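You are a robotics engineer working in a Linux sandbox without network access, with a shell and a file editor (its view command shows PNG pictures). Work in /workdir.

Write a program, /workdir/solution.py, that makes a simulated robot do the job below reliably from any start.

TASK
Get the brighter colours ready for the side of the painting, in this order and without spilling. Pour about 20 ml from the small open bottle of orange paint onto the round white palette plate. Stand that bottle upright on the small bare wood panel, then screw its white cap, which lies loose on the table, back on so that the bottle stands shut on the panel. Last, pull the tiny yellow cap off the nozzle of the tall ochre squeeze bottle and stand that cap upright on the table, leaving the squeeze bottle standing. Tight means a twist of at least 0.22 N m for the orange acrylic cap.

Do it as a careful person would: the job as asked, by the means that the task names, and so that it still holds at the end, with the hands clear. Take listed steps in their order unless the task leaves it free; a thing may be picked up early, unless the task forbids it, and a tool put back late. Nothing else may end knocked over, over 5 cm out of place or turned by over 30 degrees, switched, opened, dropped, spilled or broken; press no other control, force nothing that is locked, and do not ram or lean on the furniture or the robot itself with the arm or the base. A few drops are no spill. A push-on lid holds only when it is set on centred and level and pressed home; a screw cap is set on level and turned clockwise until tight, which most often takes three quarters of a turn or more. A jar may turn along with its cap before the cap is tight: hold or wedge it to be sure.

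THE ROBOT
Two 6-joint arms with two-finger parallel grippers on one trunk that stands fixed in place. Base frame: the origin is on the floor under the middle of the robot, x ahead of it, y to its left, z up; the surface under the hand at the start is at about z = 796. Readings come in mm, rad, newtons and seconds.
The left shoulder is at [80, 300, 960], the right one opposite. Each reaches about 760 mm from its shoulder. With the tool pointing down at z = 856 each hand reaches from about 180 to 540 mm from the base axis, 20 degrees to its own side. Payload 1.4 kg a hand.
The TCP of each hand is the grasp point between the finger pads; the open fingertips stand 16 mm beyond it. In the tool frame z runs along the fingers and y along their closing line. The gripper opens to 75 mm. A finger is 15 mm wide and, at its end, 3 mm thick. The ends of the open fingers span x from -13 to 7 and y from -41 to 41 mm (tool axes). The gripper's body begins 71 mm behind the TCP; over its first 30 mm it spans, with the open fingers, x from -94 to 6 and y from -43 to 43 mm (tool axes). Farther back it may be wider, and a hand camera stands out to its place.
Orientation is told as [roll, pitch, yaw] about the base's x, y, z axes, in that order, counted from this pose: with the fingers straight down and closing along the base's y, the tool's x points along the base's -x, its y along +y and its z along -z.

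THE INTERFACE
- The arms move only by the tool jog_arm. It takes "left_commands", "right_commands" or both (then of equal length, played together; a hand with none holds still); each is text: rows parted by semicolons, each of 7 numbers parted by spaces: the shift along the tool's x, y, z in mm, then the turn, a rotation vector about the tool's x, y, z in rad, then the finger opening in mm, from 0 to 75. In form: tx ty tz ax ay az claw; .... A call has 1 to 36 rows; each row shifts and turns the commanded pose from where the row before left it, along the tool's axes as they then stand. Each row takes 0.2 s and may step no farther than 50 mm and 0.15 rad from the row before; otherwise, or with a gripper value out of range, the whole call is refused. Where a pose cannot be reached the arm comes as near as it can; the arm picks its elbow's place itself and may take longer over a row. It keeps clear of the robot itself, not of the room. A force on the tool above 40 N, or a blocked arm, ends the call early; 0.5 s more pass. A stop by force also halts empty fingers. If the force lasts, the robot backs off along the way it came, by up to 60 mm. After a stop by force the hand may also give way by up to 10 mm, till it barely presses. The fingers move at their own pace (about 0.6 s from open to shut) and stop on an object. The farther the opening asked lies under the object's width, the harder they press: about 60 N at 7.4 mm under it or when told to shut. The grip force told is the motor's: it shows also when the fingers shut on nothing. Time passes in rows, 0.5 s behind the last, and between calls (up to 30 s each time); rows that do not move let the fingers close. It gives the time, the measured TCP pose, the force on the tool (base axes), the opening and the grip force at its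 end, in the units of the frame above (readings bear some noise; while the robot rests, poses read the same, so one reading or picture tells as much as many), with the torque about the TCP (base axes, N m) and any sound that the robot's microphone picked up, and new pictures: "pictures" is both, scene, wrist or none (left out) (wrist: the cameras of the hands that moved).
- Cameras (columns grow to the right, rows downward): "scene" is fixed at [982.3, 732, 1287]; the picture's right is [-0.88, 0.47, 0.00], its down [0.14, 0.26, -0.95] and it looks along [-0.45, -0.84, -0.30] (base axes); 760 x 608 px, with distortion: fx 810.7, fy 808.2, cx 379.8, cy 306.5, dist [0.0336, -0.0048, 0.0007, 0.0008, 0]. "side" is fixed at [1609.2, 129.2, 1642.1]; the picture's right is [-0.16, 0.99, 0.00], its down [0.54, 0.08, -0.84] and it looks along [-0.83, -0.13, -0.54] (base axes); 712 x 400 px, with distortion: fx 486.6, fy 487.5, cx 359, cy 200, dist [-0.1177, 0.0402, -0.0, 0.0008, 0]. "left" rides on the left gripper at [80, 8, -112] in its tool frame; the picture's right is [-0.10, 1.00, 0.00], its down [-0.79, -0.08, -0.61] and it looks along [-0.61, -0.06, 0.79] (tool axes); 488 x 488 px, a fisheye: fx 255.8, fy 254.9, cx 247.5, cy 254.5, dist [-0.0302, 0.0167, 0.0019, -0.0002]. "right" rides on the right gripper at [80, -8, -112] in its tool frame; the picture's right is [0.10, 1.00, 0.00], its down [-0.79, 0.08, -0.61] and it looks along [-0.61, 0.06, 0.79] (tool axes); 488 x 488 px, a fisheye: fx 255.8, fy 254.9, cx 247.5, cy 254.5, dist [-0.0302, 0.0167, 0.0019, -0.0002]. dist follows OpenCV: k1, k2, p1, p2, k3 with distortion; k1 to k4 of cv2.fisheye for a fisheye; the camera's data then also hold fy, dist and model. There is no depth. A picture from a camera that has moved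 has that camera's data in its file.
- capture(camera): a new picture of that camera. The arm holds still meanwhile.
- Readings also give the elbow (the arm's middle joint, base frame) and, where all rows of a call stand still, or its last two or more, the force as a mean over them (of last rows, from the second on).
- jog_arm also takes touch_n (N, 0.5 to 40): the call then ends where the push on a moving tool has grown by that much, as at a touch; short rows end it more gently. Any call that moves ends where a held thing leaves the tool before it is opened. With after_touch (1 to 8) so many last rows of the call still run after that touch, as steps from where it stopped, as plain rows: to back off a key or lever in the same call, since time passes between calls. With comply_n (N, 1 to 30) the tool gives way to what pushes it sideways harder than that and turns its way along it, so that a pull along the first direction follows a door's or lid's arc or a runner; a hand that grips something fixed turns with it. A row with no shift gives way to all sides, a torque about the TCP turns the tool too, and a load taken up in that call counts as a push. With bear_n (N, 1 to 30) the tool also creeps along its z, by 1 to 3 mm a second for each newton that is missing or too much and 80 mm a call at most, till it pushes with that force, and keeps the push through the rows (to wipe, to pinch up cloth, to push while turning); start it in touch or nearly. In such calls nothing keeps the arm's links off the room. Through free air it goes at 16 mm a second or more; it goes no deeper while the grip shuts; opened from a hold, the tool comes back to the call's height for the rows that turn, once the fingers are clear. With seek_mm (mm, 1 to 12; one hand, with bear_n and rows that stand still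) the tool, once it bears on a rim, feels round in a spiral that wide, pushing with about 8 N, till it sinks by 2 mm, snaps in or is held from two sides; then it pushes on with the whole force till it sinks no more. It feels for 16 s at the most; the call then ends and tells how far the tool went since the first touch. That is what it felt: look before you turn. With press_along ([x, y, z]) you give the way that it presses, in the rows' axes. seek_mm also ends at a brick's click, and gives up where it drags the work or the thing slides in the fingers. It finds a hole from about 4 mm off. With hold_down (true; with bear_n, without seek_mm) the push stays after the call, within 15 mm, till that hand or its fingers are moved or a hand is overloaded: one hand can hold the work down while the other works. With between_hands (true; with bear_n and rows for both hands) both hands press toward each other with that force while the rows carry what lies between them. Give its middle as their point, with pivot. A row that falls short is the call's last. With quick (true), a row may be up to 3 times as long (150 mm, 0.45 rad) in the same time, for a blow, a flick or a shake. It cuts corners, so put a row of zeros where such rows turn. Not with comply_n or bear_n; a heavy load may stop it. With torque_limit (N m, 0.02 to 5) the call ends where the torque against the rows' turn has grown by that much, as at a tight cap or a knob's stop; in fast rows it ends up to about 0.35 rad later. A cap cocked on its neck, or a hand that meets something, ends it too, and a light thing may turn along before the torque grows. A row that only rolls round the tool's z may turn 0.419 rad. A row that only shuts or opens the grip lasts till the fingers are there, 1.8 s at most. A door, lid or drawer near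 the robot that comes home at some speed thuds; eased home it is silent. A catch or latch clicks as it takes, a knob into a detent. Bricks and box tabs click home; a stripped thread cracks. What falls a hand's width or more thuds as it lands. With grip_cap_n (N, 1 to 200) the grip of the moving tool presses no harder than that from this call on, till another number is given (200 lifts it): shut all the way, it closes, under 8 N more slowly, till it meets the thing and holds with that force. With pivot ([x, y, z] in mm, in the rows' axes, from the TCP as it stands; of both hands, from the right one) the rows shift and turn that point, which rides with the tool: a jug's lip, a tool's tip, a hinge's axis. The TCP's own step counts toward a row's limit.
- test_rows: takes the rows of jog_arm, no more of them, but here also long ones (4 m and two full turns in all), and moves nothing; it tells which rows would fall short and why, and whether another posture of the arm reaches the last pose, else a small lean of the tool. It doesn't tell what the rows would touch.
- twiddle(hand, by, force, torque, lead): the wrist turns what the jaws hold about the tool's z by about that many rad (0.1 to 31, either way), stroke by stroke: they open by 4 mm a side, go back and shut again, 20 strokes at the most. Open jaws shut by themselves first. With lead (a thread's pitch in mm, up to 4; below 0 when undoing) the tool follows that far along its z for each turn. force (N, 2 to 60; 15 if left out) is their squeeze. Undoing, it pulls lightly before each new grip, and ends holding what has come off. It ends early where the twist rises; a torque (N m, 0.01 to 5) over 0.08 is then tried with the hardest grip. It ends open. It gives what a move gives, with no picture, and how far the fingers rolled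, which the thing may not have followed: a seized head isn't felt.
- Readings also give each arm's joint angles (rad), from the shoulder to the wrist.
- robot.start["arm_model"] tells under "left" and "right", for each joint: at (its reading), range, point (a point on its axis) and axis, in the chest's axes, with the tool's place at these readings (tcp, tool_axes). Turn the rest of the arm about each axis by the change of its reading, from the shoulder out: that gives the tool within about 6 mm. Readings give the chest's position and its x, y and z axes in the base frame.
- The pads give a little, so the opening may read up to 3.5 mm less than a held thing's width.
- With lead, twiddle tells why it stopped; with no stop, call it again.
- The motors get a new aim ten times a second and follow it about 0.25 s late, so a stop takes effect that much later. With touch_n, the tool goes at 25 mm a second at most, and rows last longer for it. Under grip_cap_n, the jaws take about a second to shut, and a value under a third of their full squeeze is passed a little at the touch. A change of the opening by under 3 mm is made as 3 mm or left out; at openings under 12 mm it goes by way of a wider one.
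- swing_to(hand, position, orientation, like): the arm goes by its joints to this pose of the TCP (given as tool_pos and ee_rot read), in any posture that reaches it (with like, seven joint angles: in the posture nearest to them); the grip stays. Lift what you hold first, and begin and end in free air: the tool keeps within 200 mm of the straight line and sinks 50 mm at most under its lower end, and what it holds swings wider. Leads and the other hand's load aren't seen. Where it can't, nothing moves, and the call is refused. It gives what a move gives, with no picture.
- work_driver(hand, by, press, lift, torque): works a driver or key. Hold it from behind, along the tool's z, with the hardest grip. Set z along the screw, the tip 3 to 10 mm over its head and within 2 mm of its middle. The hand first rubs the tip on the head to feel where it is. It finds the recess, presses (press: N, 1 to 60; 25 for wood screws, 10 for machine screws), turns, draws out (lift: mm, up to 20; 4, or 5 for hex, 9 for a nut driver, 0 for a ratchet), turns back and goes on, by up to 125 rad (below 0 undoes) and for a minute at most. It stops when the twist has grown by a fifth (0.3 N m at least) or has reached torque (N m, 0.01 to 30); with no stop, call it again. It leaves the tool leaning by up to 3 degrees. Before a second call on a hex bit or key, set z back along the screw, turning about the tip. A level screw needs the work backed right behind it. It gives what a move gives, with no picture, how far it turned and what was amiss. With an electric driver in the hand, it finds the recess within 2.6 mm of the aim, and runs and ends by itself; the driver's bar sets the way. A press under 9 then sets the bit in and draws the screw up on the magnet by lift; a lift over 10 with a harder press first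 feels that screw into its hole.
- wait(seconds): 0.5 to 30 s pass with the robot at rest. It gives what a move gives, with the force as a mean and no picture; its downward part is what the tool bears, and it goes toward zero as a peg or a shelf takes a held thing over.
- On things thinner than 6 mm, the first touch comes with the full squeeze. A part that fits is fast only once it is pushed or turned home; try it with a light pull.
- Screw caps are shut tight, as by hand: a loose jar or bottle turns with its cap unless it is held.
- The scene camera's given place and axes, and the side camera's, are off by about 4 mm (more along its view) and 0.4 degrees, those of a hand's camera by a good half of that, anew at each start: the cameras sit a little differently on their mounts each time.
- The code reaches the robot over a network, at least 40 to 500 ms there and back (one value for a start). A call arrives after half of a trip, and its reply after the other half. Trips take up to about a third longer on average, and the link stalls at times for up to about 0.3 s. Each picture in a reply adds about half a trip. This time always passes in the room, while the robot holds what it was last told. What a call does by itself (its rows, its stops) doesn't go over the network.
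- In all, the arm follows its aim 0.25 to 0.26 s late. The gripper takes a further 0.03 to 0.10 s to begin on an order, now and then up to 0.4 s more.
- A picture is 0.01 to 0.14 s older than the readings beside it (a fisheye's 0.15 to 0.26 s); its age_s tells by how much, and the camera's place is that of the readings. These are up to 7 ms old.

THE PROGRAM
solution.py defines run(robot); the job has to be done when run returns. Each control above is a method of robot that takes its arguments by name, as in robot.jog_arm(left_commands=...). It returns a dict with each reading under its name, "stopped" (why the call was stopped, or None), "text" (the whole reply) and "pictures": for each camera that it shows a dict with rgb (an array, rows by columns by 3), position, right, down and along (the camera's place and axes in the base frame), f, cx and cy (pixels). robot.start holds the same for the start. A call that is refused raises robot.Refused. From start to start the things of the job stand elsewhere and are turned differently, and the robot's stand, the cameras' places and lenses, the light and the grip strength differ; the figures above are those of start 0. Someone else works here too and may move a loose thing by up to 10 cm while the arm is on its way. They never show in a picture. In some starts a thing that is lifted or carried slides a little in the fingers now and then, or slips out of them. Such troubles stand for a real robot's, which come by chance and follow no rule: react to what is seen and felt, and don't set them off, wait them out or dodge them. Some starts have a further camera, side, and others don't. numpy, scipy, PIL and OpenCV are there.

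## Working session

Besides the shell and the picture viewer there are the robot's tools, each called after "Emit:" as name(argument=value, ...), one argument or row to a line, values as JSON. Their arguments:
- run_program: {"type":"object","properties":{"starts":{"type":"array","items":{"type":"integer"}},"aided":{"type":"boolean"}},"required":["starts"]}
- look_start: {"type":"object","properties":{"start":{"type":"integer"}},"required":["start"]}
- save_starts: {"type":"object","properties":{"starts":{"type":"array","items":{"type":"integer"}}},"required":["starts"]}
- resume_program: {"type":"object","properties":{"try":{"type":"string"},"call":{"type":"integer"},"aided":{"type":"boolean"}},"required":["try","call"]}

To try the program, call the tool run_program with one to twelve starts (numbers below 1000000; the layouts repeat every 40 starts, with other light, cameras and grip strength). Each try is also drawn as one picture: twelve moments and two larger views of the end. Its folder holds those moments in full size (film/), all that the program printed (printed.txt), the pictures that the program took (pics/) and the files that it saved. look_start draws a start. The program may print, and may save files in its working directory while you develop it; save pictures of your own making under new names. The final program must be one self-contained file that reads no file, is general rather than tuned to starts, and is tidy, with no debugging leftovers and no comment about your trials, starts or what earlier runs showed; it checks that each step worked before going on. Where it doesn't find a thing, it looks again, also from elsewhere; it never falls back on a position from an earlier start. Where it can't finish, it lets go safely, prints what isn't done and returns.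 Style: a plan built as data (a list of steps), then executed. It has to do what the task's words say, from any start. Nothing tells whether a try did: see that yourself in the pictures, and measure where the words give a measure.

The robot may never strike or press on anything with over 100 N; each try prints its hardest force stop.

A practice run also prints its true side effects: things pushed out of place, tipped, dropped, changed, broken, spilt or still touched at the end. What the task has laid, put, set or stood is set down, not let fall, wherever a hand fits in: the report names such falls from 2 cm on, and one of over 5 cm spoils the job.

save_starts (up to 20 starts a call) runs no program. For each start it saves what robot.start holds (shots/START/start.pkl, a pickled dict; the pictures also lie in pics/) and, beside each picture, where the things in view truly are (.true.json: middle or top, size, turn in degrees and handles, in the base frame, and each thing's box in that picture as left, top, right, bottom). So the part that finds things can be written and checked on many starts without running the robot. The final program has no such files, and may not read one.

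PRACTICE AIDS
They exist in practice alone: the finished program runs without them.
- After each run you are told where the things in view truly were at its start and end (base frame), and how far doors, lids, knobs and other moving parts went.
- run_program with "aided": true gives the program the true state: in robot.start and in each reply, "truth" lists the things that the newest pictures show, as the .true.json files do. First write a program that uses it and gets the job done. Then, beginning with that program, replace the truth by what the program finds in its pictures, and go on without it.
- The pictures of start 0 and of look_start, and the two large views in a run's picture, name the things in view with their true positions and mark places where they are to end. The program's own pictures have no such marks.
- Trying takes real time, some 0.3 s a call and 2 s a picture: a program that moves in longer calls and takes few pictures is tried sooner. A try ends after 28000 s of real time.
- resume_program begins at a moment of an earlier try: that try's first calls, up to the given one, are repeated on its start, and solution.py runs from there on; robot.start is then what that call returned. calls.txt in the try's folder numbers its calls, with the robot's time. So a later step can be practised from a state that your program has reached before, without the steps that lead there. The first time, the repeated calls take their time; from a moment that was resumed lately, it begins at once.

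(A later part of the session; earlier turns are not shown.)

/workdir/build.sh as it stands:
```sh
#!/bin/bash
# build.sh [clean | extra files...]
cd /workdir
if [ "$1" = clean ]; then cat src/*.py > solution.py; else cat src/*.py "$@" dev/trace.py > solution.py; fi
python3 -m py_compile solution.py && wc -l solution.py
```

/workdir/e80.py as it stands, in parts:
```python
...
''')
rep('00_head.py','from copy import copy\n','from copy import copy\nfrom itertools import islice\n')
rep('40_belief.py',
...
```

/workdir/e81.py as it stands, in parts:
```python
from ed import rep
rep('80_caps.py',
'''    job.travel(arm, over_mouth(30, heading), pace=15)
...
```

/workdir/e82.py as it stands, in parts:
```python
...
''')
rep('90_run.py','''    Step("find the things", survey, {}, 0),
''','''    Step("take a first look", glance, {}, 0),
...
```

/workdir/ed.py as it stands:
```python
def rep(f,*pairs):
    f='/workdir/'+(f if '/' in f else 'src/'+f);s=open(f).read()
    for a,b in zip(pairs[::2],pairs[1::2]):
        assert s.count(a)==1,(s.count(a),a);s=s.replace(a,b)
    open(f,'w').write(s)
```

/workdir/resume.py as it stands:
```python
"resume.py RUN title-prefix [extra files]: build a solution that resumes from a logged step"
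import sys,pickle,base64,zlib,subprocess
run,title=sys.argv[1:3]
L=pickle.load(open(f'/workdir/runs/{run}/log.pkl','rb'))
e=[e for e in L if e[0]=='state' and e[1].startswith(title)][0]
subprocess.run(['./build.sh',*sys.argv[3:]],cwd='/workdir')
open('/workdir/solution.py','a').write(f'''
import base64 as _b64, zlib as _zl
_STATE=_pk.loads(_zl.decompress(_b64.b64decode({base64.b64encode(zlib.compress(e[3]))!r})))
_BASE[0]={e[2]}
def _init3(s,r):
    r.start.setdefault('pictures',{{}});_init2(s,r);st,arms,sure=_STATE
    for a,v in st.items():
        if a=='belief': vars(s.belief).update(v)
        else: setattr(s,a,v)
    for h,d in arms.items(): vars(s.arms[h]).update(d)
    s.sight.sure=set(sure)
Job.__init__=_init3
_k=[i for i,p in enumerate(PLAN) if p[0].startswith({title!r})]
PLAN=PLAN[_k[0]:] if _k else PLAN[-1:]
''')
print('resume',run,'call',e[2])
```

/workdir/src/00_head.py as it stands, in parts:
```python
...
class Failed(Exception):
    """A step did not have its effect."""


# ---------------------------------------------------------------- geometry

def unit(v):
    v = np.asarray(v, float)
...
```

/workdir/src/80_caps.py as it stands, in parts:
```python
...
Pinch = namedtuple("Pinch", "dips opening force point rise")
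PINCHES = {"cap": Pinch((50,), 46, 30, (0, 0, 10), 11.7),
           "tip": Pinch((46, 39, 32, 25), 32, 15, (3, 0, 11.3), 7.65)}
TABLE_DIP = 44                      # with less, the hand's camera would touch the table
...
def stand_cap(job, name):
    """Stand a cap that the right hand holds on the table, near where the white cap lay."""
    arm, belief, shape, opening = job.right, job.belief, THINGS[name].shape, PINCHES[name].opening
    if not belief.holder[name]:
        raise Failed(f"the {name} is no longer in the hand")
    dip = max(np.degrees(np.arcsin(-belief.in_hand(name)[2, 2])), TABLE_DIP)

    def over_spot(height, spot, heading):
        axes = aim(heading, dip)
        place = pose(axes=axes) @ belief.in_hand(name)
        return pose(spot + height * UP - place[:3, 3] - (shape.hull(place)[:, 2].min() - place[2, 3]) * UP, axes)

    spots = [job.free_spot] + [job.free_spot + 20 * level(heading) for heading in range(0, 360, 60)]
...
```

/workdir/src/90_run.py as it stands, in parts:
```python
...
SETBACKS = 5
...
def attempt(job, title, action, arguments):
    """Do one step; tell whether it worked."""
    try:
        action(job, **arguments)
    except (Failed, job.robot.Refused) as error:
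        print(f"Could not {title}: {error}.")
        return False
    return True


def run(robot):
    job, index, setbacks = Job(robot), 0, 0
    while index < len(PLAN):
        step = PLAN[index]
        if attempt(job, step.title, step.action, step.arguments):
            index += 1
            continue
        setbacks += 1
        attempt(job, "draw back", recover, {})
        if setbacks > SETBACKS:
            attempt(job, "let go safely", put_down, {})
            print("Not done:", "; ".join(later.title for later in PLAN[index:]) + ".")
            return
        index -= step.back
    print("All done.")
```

```bash
cd /workdir && cat src/70_bottle.py; cat dev/trace.py | head -70
```

```text
# ---------------------------------------------------------------- the orange bottle

CLASPS = {"right": (82, 0), "left": (75, 7)}    # the TCP's height, and how far short of the axis it stays
GRIP_DIP, BOTTLE_FORCE, BOTTLE_WEIGHT = 16.0, 45, 1.85
LIP_RADIUS = 11.8
CARRY_TILT, FIRST_TILT, LAST_TILT = 40, 64, 97
BOTTLE_RIM = 5                      # pixels round the bottle that do not count as paint
PUDDLE_DEPTH = 14.0                 # from the plate's rim down to the paint's surface
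AREA_PER_ML = 230.0                 # the paint spreads till it is a good 4 mm deep
ML_PER_DEGREE = 4.3                 # what more tilt lets out in the end
FLOW_LAG = 4.0                      # seconds by which the flow trails the tilt
RUN_ON = 1.7                        # seconds for which it still runs after a picture


def from_behind(tool):
    """Tool poses that lead from behind to a given one."""
    back = -level(heading_of(tool))
    return [shifted(tool, 35 * UP + 75 * back), shifted(tool, 8 * UP + 50 * back), tool]


def side_way(foot, heading, hand):
    """Tool poses that lead from the side onto the bottle standing at foot."""
    height, short = CLASPS[hand]
    return from_behind(pose(foot + height * UP - short * level(heading), aim(heading, GRIP_DIP)))


def foot_of(job, name):
    return job.belief.at(name) - UP * THINGS[name].shape.height / 2


def clasp_bottle(job, arm):
    """Close a hand round the standing bottle, looking all the way whether it is still there."""
    for _ in range(4):
        foot = foot_of(job, "bottle")
        headings = range(-100, 101, 5)
        costs = 0.25 * np.array(headings) if arm is job.left else 0     # leave room for the right hand
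        heading = headings[job.best(arm, [side_way(foot, heading, arm.hand) for heading in headings], costs,
                                    "reach the bottle", opening=OPEN, ignore=("table", "bottle"))]
        job.travel(arm, side_way(foot, heading, arm.hand)[0])
        if job.approach(arm, "bottle", lambda: side_way(foot_of(job, "bottle"), heading, arm.hand), 2.5):
            arm.grip(0, BOTTLE_FORCE)
            if 42 < arm.gap < 52:
                return
            arm.grip(OPEN)
            arm.go(*from_behind(arm.goal)[1::-1])
        job.find("bottle", arm.hand)
    raise Failed("the fingers did not close on the bottle")


def take_bottle(job):
    arm = job.right
    if job.belief.holder["bottle"]:
        return
    clasp_bottle(job, arm)
    job.belief.put("bottle", job.belief.place("bottle"), spread(2, 1.5), "right")
    arm.go(shifted(arm.tool, 25 * UP), shifted(arm.tool, 70 * UP), pace=12, load=BOTTLE_WEIGHT)
    job.check_hold("bottle")


def upright(job, name, heading):
    """The axes that a carried thing has when it is upright and the tool points along a heading."""
    along = job.belief.in_hand(name)[2, :3]
    return rot(UP * (np.radians(heading) - np.arctan2(along[1], along[0])))


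def stood(job, name, foot, heading):
    """The tool pose at which a carried thing stands upright on foot."""
    place = pose(foot + UP * THINGS[name].shape.height / 2, upright(job, name, heading))
    return place @ inverse(job.belief.in_hand(name))


Pouring = namedtuple("Pouring", "lip heading toward")


def tipped(job, pouring, tilts):
    """The tool poses at which the bottle is tilted by so many degrees over the pouring spot."""
    tilts = np.radians(np.array(tilts, float))
    toward = level(pouring.toward)
    turn = rot(tilts[:, None] * np.cross(UP, toward))
    hanging = BOTTLE.height * np.cos(tilts) + (BOTTLE.radius - LIP_RADIUS) * np.sin(tilts)
    lips = pouring.lip + np.maximum(TABLE_Z + 60 + hanging - pouring.lip[2], 0)[:, None] * UP
    middles = lips - turn @ (UP * BOTTLE.height / 2 + LIP_RADIUS * toward)
    return pose(middles, turn @ upright(job, "bottle", pouring.heading)) @ inverse(job.belief.in_hand("bottle"))


def in_sight(job, view, tools, spots):
    """For each tool pose, the share of a full puddle round its spot that the camera would see."""
    cameras = tools @ inverse(job.right.tool) @ view.pose
    ring = np.array([level(heading) for heading in range(0, 360, 30)])
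    puddles = spots[:, None] + np.vstack([22 * ring[::2], 46 * ring])
    return sample(view.clear, view.lens((puddles - cameras[:, None, :3, 3]) @ cameras[:, :3, :3])).mean(1)


def choose_pouring(job):
    """The way to pour that has most room, with the lip low over the plate and the puddle in sight."""
    plate, random = job.belief.at("plate"), job.space.random
    view = job.check_hold("bottle")
    view.hide(BOTTLE.hull(job.belief.place("bottle")), BOTTLE_RIM)
    # A trial is the lip's offset from the plate, the tool's heading, and the turn from it to the pour.
    trials = random.uniform([-45, -45, 45, -100, -130], [45, 45, 115, 100, 130], (4000, 5))
    for scatter in (10, 6, 3, 0):
        trials = trials[(np.hypot(*trials[:, :2].T) < 50) & (trials[:, 2] > 45) & (trials[:, 2] < 125)
                        & (np.abs(trials[:, 4]) > 35)]
        pourings = [Pouring(plate + trial[:3], trial[3], trial[3] + trial[4]) for trial in trials]
        ways = np.array([tipped(job, pouring, (CARRY_TILT, FIRST_TILT, 80, LAST_TILT)) for pouring in pourings])
        spots = plate + trials[:, :3] * [1, 1, 0] - PUDDLE_DEPTH * UP
        hidden = 2 - in_sight(job, view, ways[:, 2], spots) - in_sight(job, view, ways[:, 3], spots)
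        costs = (0.15 * np.hypot(*trials[:, :2].T) + 0.2 * trials[:, 2]
                 + 0.1 * np.abs(np.abs(trials[:, 4]) - 90) + 50 * hidden)
        if not scatter:
            return pourings[job.best(job.right, ways, costs, "pour", enough=28)]
        leaders = trials[np.argsort(-job.merits(job.right, ways, enough=28) + costs)[:25]]
        trials = np.vstack([leaders, np.repeat(leaders, 20, 0) + random.normal(0, scatter, (500, 5))])


def paint_on_plate(job, view):
    """Millilitres of orange paint on the plate, from the area of its puddle; None if the plate is gone."""
    view, plate = job.sight.shaded(view, "plate", BOTTLE_RIM), job.belief.place("plate")
    rim = fit_outline(view, PLATE, plate, spread(4, 1), 4)
    if not rim or rim.share < 0.3:
        return None
    steps = np.arange(-100.0, 101)
    offsets = np.stack(np.meshgrid(steps, steps, [-PUDDLE_DEPTH]), -1)[:, :, 0]
    orange = sample(view.like["paint"] * view.clear, view.pixel(plate[:3, 3] + offsets)) > 0.5
    orange &= np.linalg.norm(offsets[..., :2], axis=-1) < 98
    orange = cv2.morphologyEx(orange.astype(np.uint8), cv2.MORPH_OPEN, np.ones((7, 7)))
    outlines = cv2.findContours(orange, cv2.RETR_EXTERNAL, cv2.CHAIN_APPROX_NONE)[0]
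    return sum(cv2.contourArea(cv2.convexHull(outline)) for outline in outlines) / AREA_PER_ML


def lean_over_plate(job):
    """Bring the bottle over the plate and tilt it to short of pouring; give the way to pour."""
    arm = job.right
    for _ in range(4):
        job.find("plate")
        pouring, plate = choose_pouring(job), job.belief.at("plate")
        job.travel(arm, tipped(job, pouring, [CARRY_TILT])[0], pace=15)
        for tilt in (CARRY_TILT, FIRST_TILT):
            arm.go(*tipped(job, pouring, [(CARRY_TILT + tilt) / 2, tilt]), pace=15)
            if not job.is_there("plate", plate, job.check_hold("bottle")):
                arm.go(*tipped(job, pouring, [CARRY_TILT]), pace=15)
                break
        else:
            arm.settle(tipped(job, pouring, [FIRST_TILT])[0], 4)
            return pouring
    raise Failed("the plate was not under the bottle")


def trickle(job, pouring, tilt, millilitres):
    """Tilt on by small steps till the puddle, with what is still to run, is full; give the last tilt."""
    arm, last_tilt, history = job.right, LAST_TILT, []
    for _ in range(60):
        arm.follow(tipped(job, pouring, [tilt]), rest=3, pictures="wrist")
        seen = paint_on_plate(job, job.sight.plain_view("right", arm.reply["pictures"]["right"], arm.gap))
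        if seen is None or not job.holds("bottle"):
            break
        history.append((arm.reply["time"], seen))
        seconds, grown = np.subtract(history[-1], history[-2:][0])
        rate = max(grown, 0) / max(seconds, 1)
        if seen + (RUN_ON + seconds / 2) * rate > millilitres or tilt >= last_tilt and rate < 0.1:
            break
        if seen - history[0][1] < 0.3:
            step = 1.5
        else:
            step = np.clip(0.6 * (millilitres + 2 - seen - FLOW_LAG * rate) / ML_PER_DEGREE, 0, 1)
        if seen - history[0][1] > 2:       # whatever the pictures show, so much more tilt must do
            last_tilt = min(last_tilt, tilt + (millilitres - seen) / ML_PER_DEGREE + 1)
        tilt = min(tilt + step, last_tilt)
    arm.go(*tipped(job, pouring, [tilt - 6, tilt - 12]), pace=15)
    return tilt


def pour(job, millilitres):
    """Pour while the hand's camera measures the puddle, and top it up if it is short."""
    arm, pouring = job.right, None
    for _ in range(4):
        if job.poured > 0.87 * millilitres:
            break
        if pouring is None:
            pouring, tilt = lean_over_plate(job), FIRST_TILT
        tilt = trickle(job, pouring, tilt, millilitres + 0.7) - 2
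        job.robot.wait(seconds=1.5)
        seen = paint_on_plate(job, job.check_hold("bottle"))
        job.poured = job.poured if seen is None else seen
        if seen is None or job.poured > 0.87 * millilitres:
            arm.go(*tipped(job, pouring, np.linspace(tilt - 15, CARRY_TILT, 4)), pace=15)
            pouring = None
    if job.poured <= 0.87 * millilitres:
        raise Failed("too little paint came out")
    print(f"About {job.poured:.0f} ml of paint lie on the plate.")


def choose_stand(job):
    """Where on the panel to stand the bottle, as an offset from its middle, and the tool's heading."""
    top = job.belief.at("panel") * [1, 1, 0] + PANEL_Z * UP
    offsets = [np.zeros(3)] + [reach * level(heading) for reach in (12, 24) for heading in range(0, 360, 45)]
    trials = [(offset, heading) for offset in offsets for heading in range(-60, 101, 10)]
    ways = [[stood(job, "bottle", top + offset - back * level(heading), heading) for back in (0, 30, 60)]
            for offset, heading in trials]
    spots = top + np.array([offset for offset, _ in trials])
    stretch = np.linalg.norm((spots - SHOULDER["left"])[:, :2], axis=1)
    screwing = np.array([[pinched("cap", spot + (BOTTLE.height - SEAT_DEPTH) * UP, heading, max(SCREW_DIPS))
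                          for heading in (40, 50, 60)] for spot in spots])
    crowding = 35 - job.space.room("right", screwing, SCREW_OPENING, ignore=("table",))[0].min(1)
    costs = (0.2 * np.linalg.norm(spots - top, axis=1) + 0.5 * np.maximum(stretch - 670, 0)
             + np.maximum(crowding, 0))
    return trials[job.best(job.right, ways, costs, "stand the bottle on the panel", ignore=("table",))]


def check_on_panel(job):
    job.find("bottle")
    if np.abs(carry(inverse(job.belief.place("panel")), job.belief.at("bottle"))[:2]).max() > 45:
        raise Failed("the bottle does not stand on the panel")


def stand_bottle(job):
    arm, belief = job.right, job.belief

    def over_spot(height):
        return stood(job, "bottle", belief.at("panel") * [1, 1, 0] + offset + (PANEL_Z + height) * UP, heading)

    for _ in range(4):
        job.find("panel")
        (offset, heading), panel = choose_stand(job), belief.at("panel")
        job.travel(arm, over_spot(50), pace=15)
        if job.is_there("panel", panel, job.check_hold("bottle")):
            break
    else:
        raise Failed("the panel was not under the bottle")
    arm.go(over_spot(12), pace=10)
    job.check_hold("bottle")
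    arm.settle(over_spot(10), 2)
    arm.go(over_spot(0), pace=4)
    for depth in (2, 8, 14):
        arm.follow([over_spot(-depth)] * 3, load=0)
        if foot_of(job, "bottle")[2] > PANEL_Z - depth - 5:
            break
    job.release(arm, "bottle", PANEL_Z, OPEN)
    arm.go(*side_way(foot_of(job, "bottle"), heading, "right")[1::-1], pace=12)
    check_on_panel(job)


def hold_bottle(job):
    """Steady the bottle with the left hand, once the right hand has made way."""
    job.make_way()
    clasp_bottle(job, job.left)


# ======== practice only ========
import pickle as _pk, threading as _th, os as _os, sys as _sys, faulthandler as _fh, time as _tm, traceback as _tb, copy as _cp
np.set_printoptions(suppress=True,precision=1,linewidth=200)
_NAMES={'bottle':'orange acrylic bottle','squeeze':'yellow paint squeeze bottle','cap':'orange acrylic cap','panel':'bare wood panel','plate':'palette plate','roll':'paper towel roll','tip':'nozzle cap','pail':'water pail'}
_LOG=[];_TRUTH={};_J=[None];_N=[0];_BASE=[0];_OUT=[]
def _p(*a): _OUT.append(' '.join(str(x) for x in a))
class _Spy:
    def __init__(s,r): s._r=r;s.start=r.start;s.Refused=r.Refused;s._note('start',{},r.start)
    def _note(s,k,kw,r):
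        for t in r.get('truth',[]) or []: _TRUTH[t['name']]=t
        r=dict(r)
        if 'pictures' in r: r['pictures']={n:{**p,'rgb':cv2.imencode('.png',p['rgb'])[1]} for n,p in r['pictures'].items()}
        _LOG.append(('call',k,kw,r))
    def __getattr__(s,k):
        def f(**kw):
            r=getattr(s._r,k)(**kw);_N[0]+=1;s._note(k,kw,r);return r
        return f
def _wrap(cls,name,after):
    f=getattr(cls,name)
    def g(self,*a,**k):
        r=f(self,*a,**k);after(self,r,*a,**k);return r
    setattr(cls,name,g)
def _a_send(s,r,*a,**k):
    qc=solve(s.hand,s.command)[0];_LOG.append(('send',s.hand,qc,s.joints,s.drag.copy(),s.load,r))
    _p(' #%d'%_N[0],s.hand[0],'t',s.reply['time'],'tcp',s.tool[:3,3],'cmd-q',np.degrees(qc-s.joints),'gap',s.gap,'F',s.reply[s.hand+'_wrist_force'],'M',s.reply[s.hand+'_wrist_torque'],{a:b for a,b in k.items() if a!='rest'} or '',r or '')
_wrap(Arm,'send',_a_send)
def _a_go(s,r,*g,**k): _OUT[-1]+=' off %s'%(difference(g[-1],s.tool)*[1,1,1,57.3,57.3,57.3])
_wrap(Arm,'go',_a_go)
_fuse=Belief.fuse
def _fuse2(s,view,name,fit,floor,gate=25.):
    m=difference(fit.pose,s.seen(view,name))*[1,1,1,57.3,57.3,57.3];r=_fuse(s,view,name,fit,floor,gate)
    _p('   fuse #%d'%_N[0],view.name,name,'share %.2f n %d'%(fit.share,fit.count),m,'' if r else 'REJECTED');_LOG.append(('fuse',_N[0],view.name,name,fit,r));return r
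Belief.fuse=_fuse2
def _a_notice(s,r,view,name):
    if not r:_p('   notice #%d'%_N[0],view.name,name,'no',[(round(o.weight,2),o.fit.pose[:2,3].round().tolist()) for o in s.sightings[name] if o.view is view])
_wrap(Sight,'notice',_a_notice)
_wrap(Belief,'put',lambda s,r,name,place,*a,**k:_p('   put',name,place[:3,3],a[1:] or k))
_wrap(Space,'route',lambda s,r,*a,**k:_p('   route',[x[:3,3].round().tolist() for x in r]))
_init=Job.__init__
def _init2(s,r): _J[0]=s;_init(s,r)
Job.__init__=_init2
def _errors():
    b=_J[0].belief;o=[]
    for n in b.base:
        t=_TRUTH.get(_NAMES.get(n))
        if t and 'centre' in t: o.append('%s %s'%(n,(b.at(n)-t['centre']).round().astype(int).tolist()))
    return ' '.join(o)
def _stepper(title,step):
    def f(job,**k):
        st={a:v for a,v in vars(job).items() if a not in('robot','arms','left','right','space','sight')}
        arms={h:{a:v for a,v in vars(m).items() if a not in('robot','belief','reply')} for h,m in job.arms.items()}
        _LOG.append(('state',title,_N[0],_pk.dumps(({a:(vars(v) if a=='belief' else v) for a,v in st.items()},arms,set(job.sight.sure)))))
        _p('==',title,'call',_N[0]);t=_tm.time();c=_N[0]
        try: return step(job,**k)
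        except Failed as e: _p('FAILED',e);print('  (call %d)'%_N[0],end=' ');raise
        finally:
            _p('-- err',_errors(),'| %.0fs'%(_tm.time()-t),*[h[0]+str(np.degrees(job.belief.part(h+' joints'))) for h in HANDS])
    return f
PLAN=[Step(p[0],_stepper(*p[:2]),*p[2:]) for p in PLAN]
_run=run
def _save():
    open('trace.txt','w').write('\n'.join(_OUT)+'\n');_pk.dump([tuple(tuple(v) if isinstance(v,Fit) else v for v in e) for e in _LOG],open('log.pkl','wb'))
def run(robot,_limit=2400):
    def bark():
        print('WATCHDOG',flush=True);_save();_fh.dump_traceback(file=_sys.__stderr__);_os._exit(3)
    for x in(_LOG,_OUT,_TRUTH):x.clear()
    _N[0]=_BASE[0];tm=_th.Timer(_limit,bark);tm.daemon=True;tm.start()
    try: _run(_Spy(robot))
```

```bash
cd /workdir && python3 - <<'E'
from ed import rep
rep('00_head.py','''    """A step did not have its effect."""
''','''    """A step did not have its effect."""


class Lost(Failed):
    """A thing is gone, so that another attempt is of no use."""
''')
rep('80_caps.py','Pinch((46, 39, 32, 25), 32, 15,','Pinch((46, 39, 32, 25), 32, 30,',
 'raise Failed(f"the {name} is no longer in the hand")','raise Lost(f"the {name} is no longer in the hand")')
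rep('90_run.py','''    """Do one step; tell whether it worked."""''','''    """Do one step; give what went wrong, or None."""''',
'''        return False
    return True
''','''        return error
    return None
''','''        if attempt(job, step.title, step.action, step.arguments):
''','''        error = attempt(job, step.title, step.action, step.arguments)
        if error is None:
''','if setbacks > SETBACKS:','if setbacks > SETBACKS or isinstance(error, Lost):')
E
python3 resume.py 032_start417 "pull the yellow"
```

```text
1946 solution.py
resume 032_start417 call 196
```

Emit:
resume_program(
  try="runs/032_start417",
  call=196,
)

```text
start 417: the program ran to its end; ended at 398 s after 40 calls; force stops 0; side effects: none; picture: runs/033_start417/film.png
truly, at the start (base frame, mm): orange acrylic bottle middle [520.0, -20.0, 871.0], turned -90.0 degrees; palette plate middle [800.0, -152.0, 816.0], turned -90.0 degrees; bare wood panel middle [490.0, -185.0, 804.0], turned 0.0 degrees; yellow paint squeeze bottle middle [612.0, -232.0, 903.0], turned -83.0 degrees; orange acrylic cap middle [500.0, -310.0, 808.0], turned -90.0 degrees; green flat brush middle [452.0, 407.0, 810.0], turned 28.0 degrees; nozzle cap middle [612.0, -232.0, 1005.0], turned -83.0 degrees; taped painting middle [670.0, 208.0, 802.0], turned -92.0 degrees; paper towel roll middle [691.0, -363.0, 939.0], turned -90.0 degrees; roll's loose sheet middle [689.0, -398.0, 940.0], its own corners [[732.0, -357.0, 801.0], [636.0, -388.0, 800.0], [627.0, -379.0, 1076.0], [726.0, -346.0, 1078.0]], 7% lying open; black pencil middle [605.0, 538.0, 804.0], turned 4.0 degrees; red tube plug middle [546.0, 596.0, 810.0], turned 12.0 degrees; gesso jar lid middle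 [488.0, 638.0, 829.0], turned -90.0 degrees; gesso jar middle [488.0, 638.0, 816.0], turned -90.0 degrees; clear brush guard middle [617.0, 582.0, 806.0], turned 13.0 degrees; brown pointed brush middle [623.0, 614.0, 808.0], turned -168.0 degrees
truly, at the end (base frame, mm): orange acrylic bottle middle [493.0, -187.0, 875.0], turned -168.0 degrees; palette plate middle [800.0, -152.0, 816.0], turned -90.0 degrees; bare wood panel middle [491.0, -185.0, 804.0], turned 0.0 degrees; yellow paint squeeze bottle middle [610.0, -231.0, 903.0], turned -80.0 degrees; orange acrylic cap middle [493.0, -187.0, 937.0], turned -4.0 degrees; green flat brush middle [452.0, 407.0, 810.0], turned 28.0 degrees; nozzle cap middle [500.0, -312.0, 805.0], turned -18.0 degrees; taped painting middle [670.0, 208.0, 802.0], turned -92.0 degrees; paper towel roll middle [691.0, -363.0, 939.0], turned -90.0 degrees; roll's loose sheet middle [689.0, -398.0, 940.0], its own corners [[732.0, -357.0, 801.0], [636.0, -388.0, 800.0], [627.0, -379.0, 1076.0], [726.0, -346.0, 1078.0]], 7% lying open; black pencil middle [605.0, 538.0, 804.0], turned 4.0 degrees; red tube plug middle [546.0, 596.0, 810.0], turned 12.0 degrees; gesso jar lid middle [488.0, 638.0, 829.0], turned -90.0 degrees; gesso jar middle [488.0, 638.0, 816.0], turned -90.0 degrees; clear brush guard middle [617.0, 582.0, 806.0], turned 13.0 degrees; brown pointed brush middle [623.0, 614.0, 808.0], turned -168.0 degrees
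truly, parts that move: pail's wire loop turns from 0 (shut) to 85 (open) degrees: -0 at the start, -0 to -0 on the way, -0 at the end
All done.
```

```bash
cd /workdir && awk '/^== pull/,0' runs/033_start417/trace.txt | grep -v "room share\|right right" | cut -c1-190 | sed 's/cmd-q[^g]*gap/gap/; s/F \[.*\] M \[[^]]*\]//' | head -60
```

```text
== pull the yellow cap off call 196
   fuse #197 right squeeze share 0.92 n 138 [ 0.5  0.4 -1.8  0.6  0.2 -0.2] 
   fuse #198 scene bottle share 0.75 n 98 [-2.4 -3.  -1.4 -0.3 -0.3 -0. ] 
   fuse #198 scene squeeze share 0.90 n 129 [-4.2 -6.3 -2.6 -0.8  0.5  0.1] 
   route [[579.0, -232.0, 1083.0]]
 #199 r t 343.2 tcp [ 580.3 -230.7 1082.5] gap 32.3    off [-0.8 -1.8  0.8 -0.3  0.1  0.5]
   fuse #200 right squeeze share 0.92 n 104 [-0.1  1.5  1.3 -0.  -3.   0.2] 
 #201 r t 345.6 tcp [ 606.2 -232.5 1041.1] gap 32.3    off [ 0.3  0.1  1.2  0.3 -0.5  0.3]
   fuse #202 right squeeze share 0.96 n 115 [-1.  -1.8  0.1  0.  -2.1  0. ] 
 #203 r t 347.8 tcp [ 615.  -231.9 1018.4] gap 32.3    off [-0.6 -0.3 -0.2  0.  -0.3  0.2]
   fuse #204 right squeeze share 0.97 n 117 [-1.2 -0.6 -0.3  0.1 -1.5 -0.1] 
 #205 r t 349.8 tcp [ 615.1 -232.4 1013.4] gap 32.3    off [-0.8  0.3  4.9  0.1 -0.4  0.3]
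 #206 r t 351.4 tcp [ 614.8 -232.3 1016. ] gap 32.3    off [-0.5  0.2  2.2  0.   0.1  0.2]
 #207 r t 352.9 tcp [ 614.3 -232.6 1019.9] gap 32.3    off [-0.   0.5 -1.6  0.1 -0.   0.3]
 #208 r t 354.5 tcp [ 614.3 -232.4 1019.8] gap 32.3    off [-0.   0.3 -1.5  0.1  0.  -0.1]
   fuse #209 right squeeze share 0.96 n 116 [-0.5  0.4  0.5  0.4 -2.1 -0.1] 
 #210 r t 356.6 tcp [ 613.6 -232.2 1017.5] gap 32.3    off [ 0.7  0.1  0.8  0.  -0.1  0. ]
   fuse #211 right squeeze share 0.97 n 122 [-0.8  1.9  0.5  0.3 -1.4 -0.1] 
 #212 r t 358.7 tcp [ 613.8 -232.6 1017.8] gap 32.3    off [ 0.4  0.5  0.5 -0.1 -0.1 -0.1]
   fuse #213 right squeeze share 0.96 n 119 [-0.2  1.1  0.5  0.3 -1.8 -0.1] 
 #214 r t 360.9 tcp [ 613.6 -232.9 1017.8] gap 8.4  {'grip_cap_n': 30} 
   put tip [ 621.1 -232.  1006.6] ('right',)
 #215 r t 363.1 tcp [ 623.1 -230.8 1044.4] gap 8.4    off [ -8.8  -1.3 -18.1  -0.6   3.5   0.2]
 #216 r t 365.7 tcp [ 614.2 -231.7 1049.8] gap 8.4    off [ 0.  -0.3 -1.5  0.   0.1  0.2]
   fuse #218 right tip share 0.85 n 25 [ 8.4  0.4 -1.3 -1.   0.4  0. ] 
-- err  | 28s l[ 0.8  0.5  0.   0.7  0.5 -2.2] r[ 0.2 -0.6  0.3 -2.2  0.1 -1.2]
== stand the yellow cap on the table call 218
   fuse #219 scene bottle share 0.76 n 100 [-3.  -3.9 -1.8 -0.4 -0.3 -0. ] 
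   fuse #219 scene squeeze share 0.89 n 130 [ -8.6 -10.3  -4.7  -1.3   0.7  -0.1] 
   route [[578.0, -240.0, 1052.0], [508.0, -318.0, 868.0]]
 #220 r t 375.6 tcp [ 507.2 -318.4  868.2] gap 8.3    off [ 1.   0.8 -0.5  0.8  0.6  1.2]
 #221 r t 377.2 tcp [ 508.  -319.   867.7] gap 8.3    off [ 0.2  1.5 -0.   0.4  0.1  0.5]
   fuse #222 right tip share 0.98 n 29 [ 3.7  5.3 -4.5 -1.6  2.  -0.1] 
 #223 r t 379.4 tcp [ 506.6 -317.7  832.2] gap 8.3    off [ 1.2  0.8 -0.6  0.4  0.2  0.3]
   fuse #224 right tip share 0.98 n 29 [ 3.   6.4 -2.6 -1.1  0.9 -0. ] 
 #225 r t 381.5 tcp [ 508.8 -318.6  827.2] gap 8.3    off [-1.   1.6  1.1  0.3 -0.   0. ]
 #226 r t 383.1 tcp [ 508.5 -316.7  827.6] gap 8.3    off [-0.7 -0.3  0.6  0.1 -0.   0.2]
 #227 r t 384.8 tcp [ 508.5 -316.9  820. ] gap 8.3    off [-0.7 -0.1 -2.8 -0.1  0.2  0.1]
 #228 r t 386.4 tcp [ 508.7 -317.1  819.8] gap 8.3    off [-0.9  0.1 -6.6 -0.4  0.3  0.2]
 #229 r t 388.0 tcp [ 507.8 -316.8  820.1] gap 8.3    off [-0.  -0.2 -1.8 -0.5  0.   0.1]
 #230 r t 389.7 tcp [ 507.7 -317.2  820.1] gap 32.3  {'grip_cap_n': 20} 
   put tip [ 510.8 -311.3  805.4] {}
 #231 r t 391.5 tcp [ 506.5 -316.7  840.4] gap 32.3    off [ 1.3 -0.3  2.9 -0.6 -0.6  0.4]
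-- err  | 28s l[ 0.8  0.5  0.   0.7  0.5 -2.2] r[ 0.2 -0.6  0.3 -2.2  0.1 -1.2]
== take the hands away call 232
 #233 r t 393.8 tcp [ 506.7 -317.4  890.7] gap 32.3    off [ 1.1  0.4  2.6 -0.3 -0.4  0.3]
   fuse #234 scene bottle share 0.75 n 98 [-2.5 -3.3 -1.5 -0.2 -0.4 -0. ] 
   fuse #234 scene squeeze share 0.93 n 134 [-5.2 -4.  -2.2 -1.4  0.6 -0.2] 
   route [[400.0, -270.0, 1080.0]]
 #235 r t 397.4 tcp [ 400.9 -269.  1079.4] gap 32.3    off [-0.9 -1.   0.6 -0.1  0.   0.2]
-- err  | 6s l[ 0.8  0.5  0.   0.7  0.5 -2.2] r[ 0.2 -0.6  0.3 -2.3  0.1 -1.2]
```

```bash
cd /workdir && ./build.sh dev/noside.py && cat dev/noside.py
```

```text
1950 solution.py

_jinit=Job.__init__
def _jinit2(s,r): _jinit(s,r);s.fixed=["scene"]
Job.__init__=_jinit2
```

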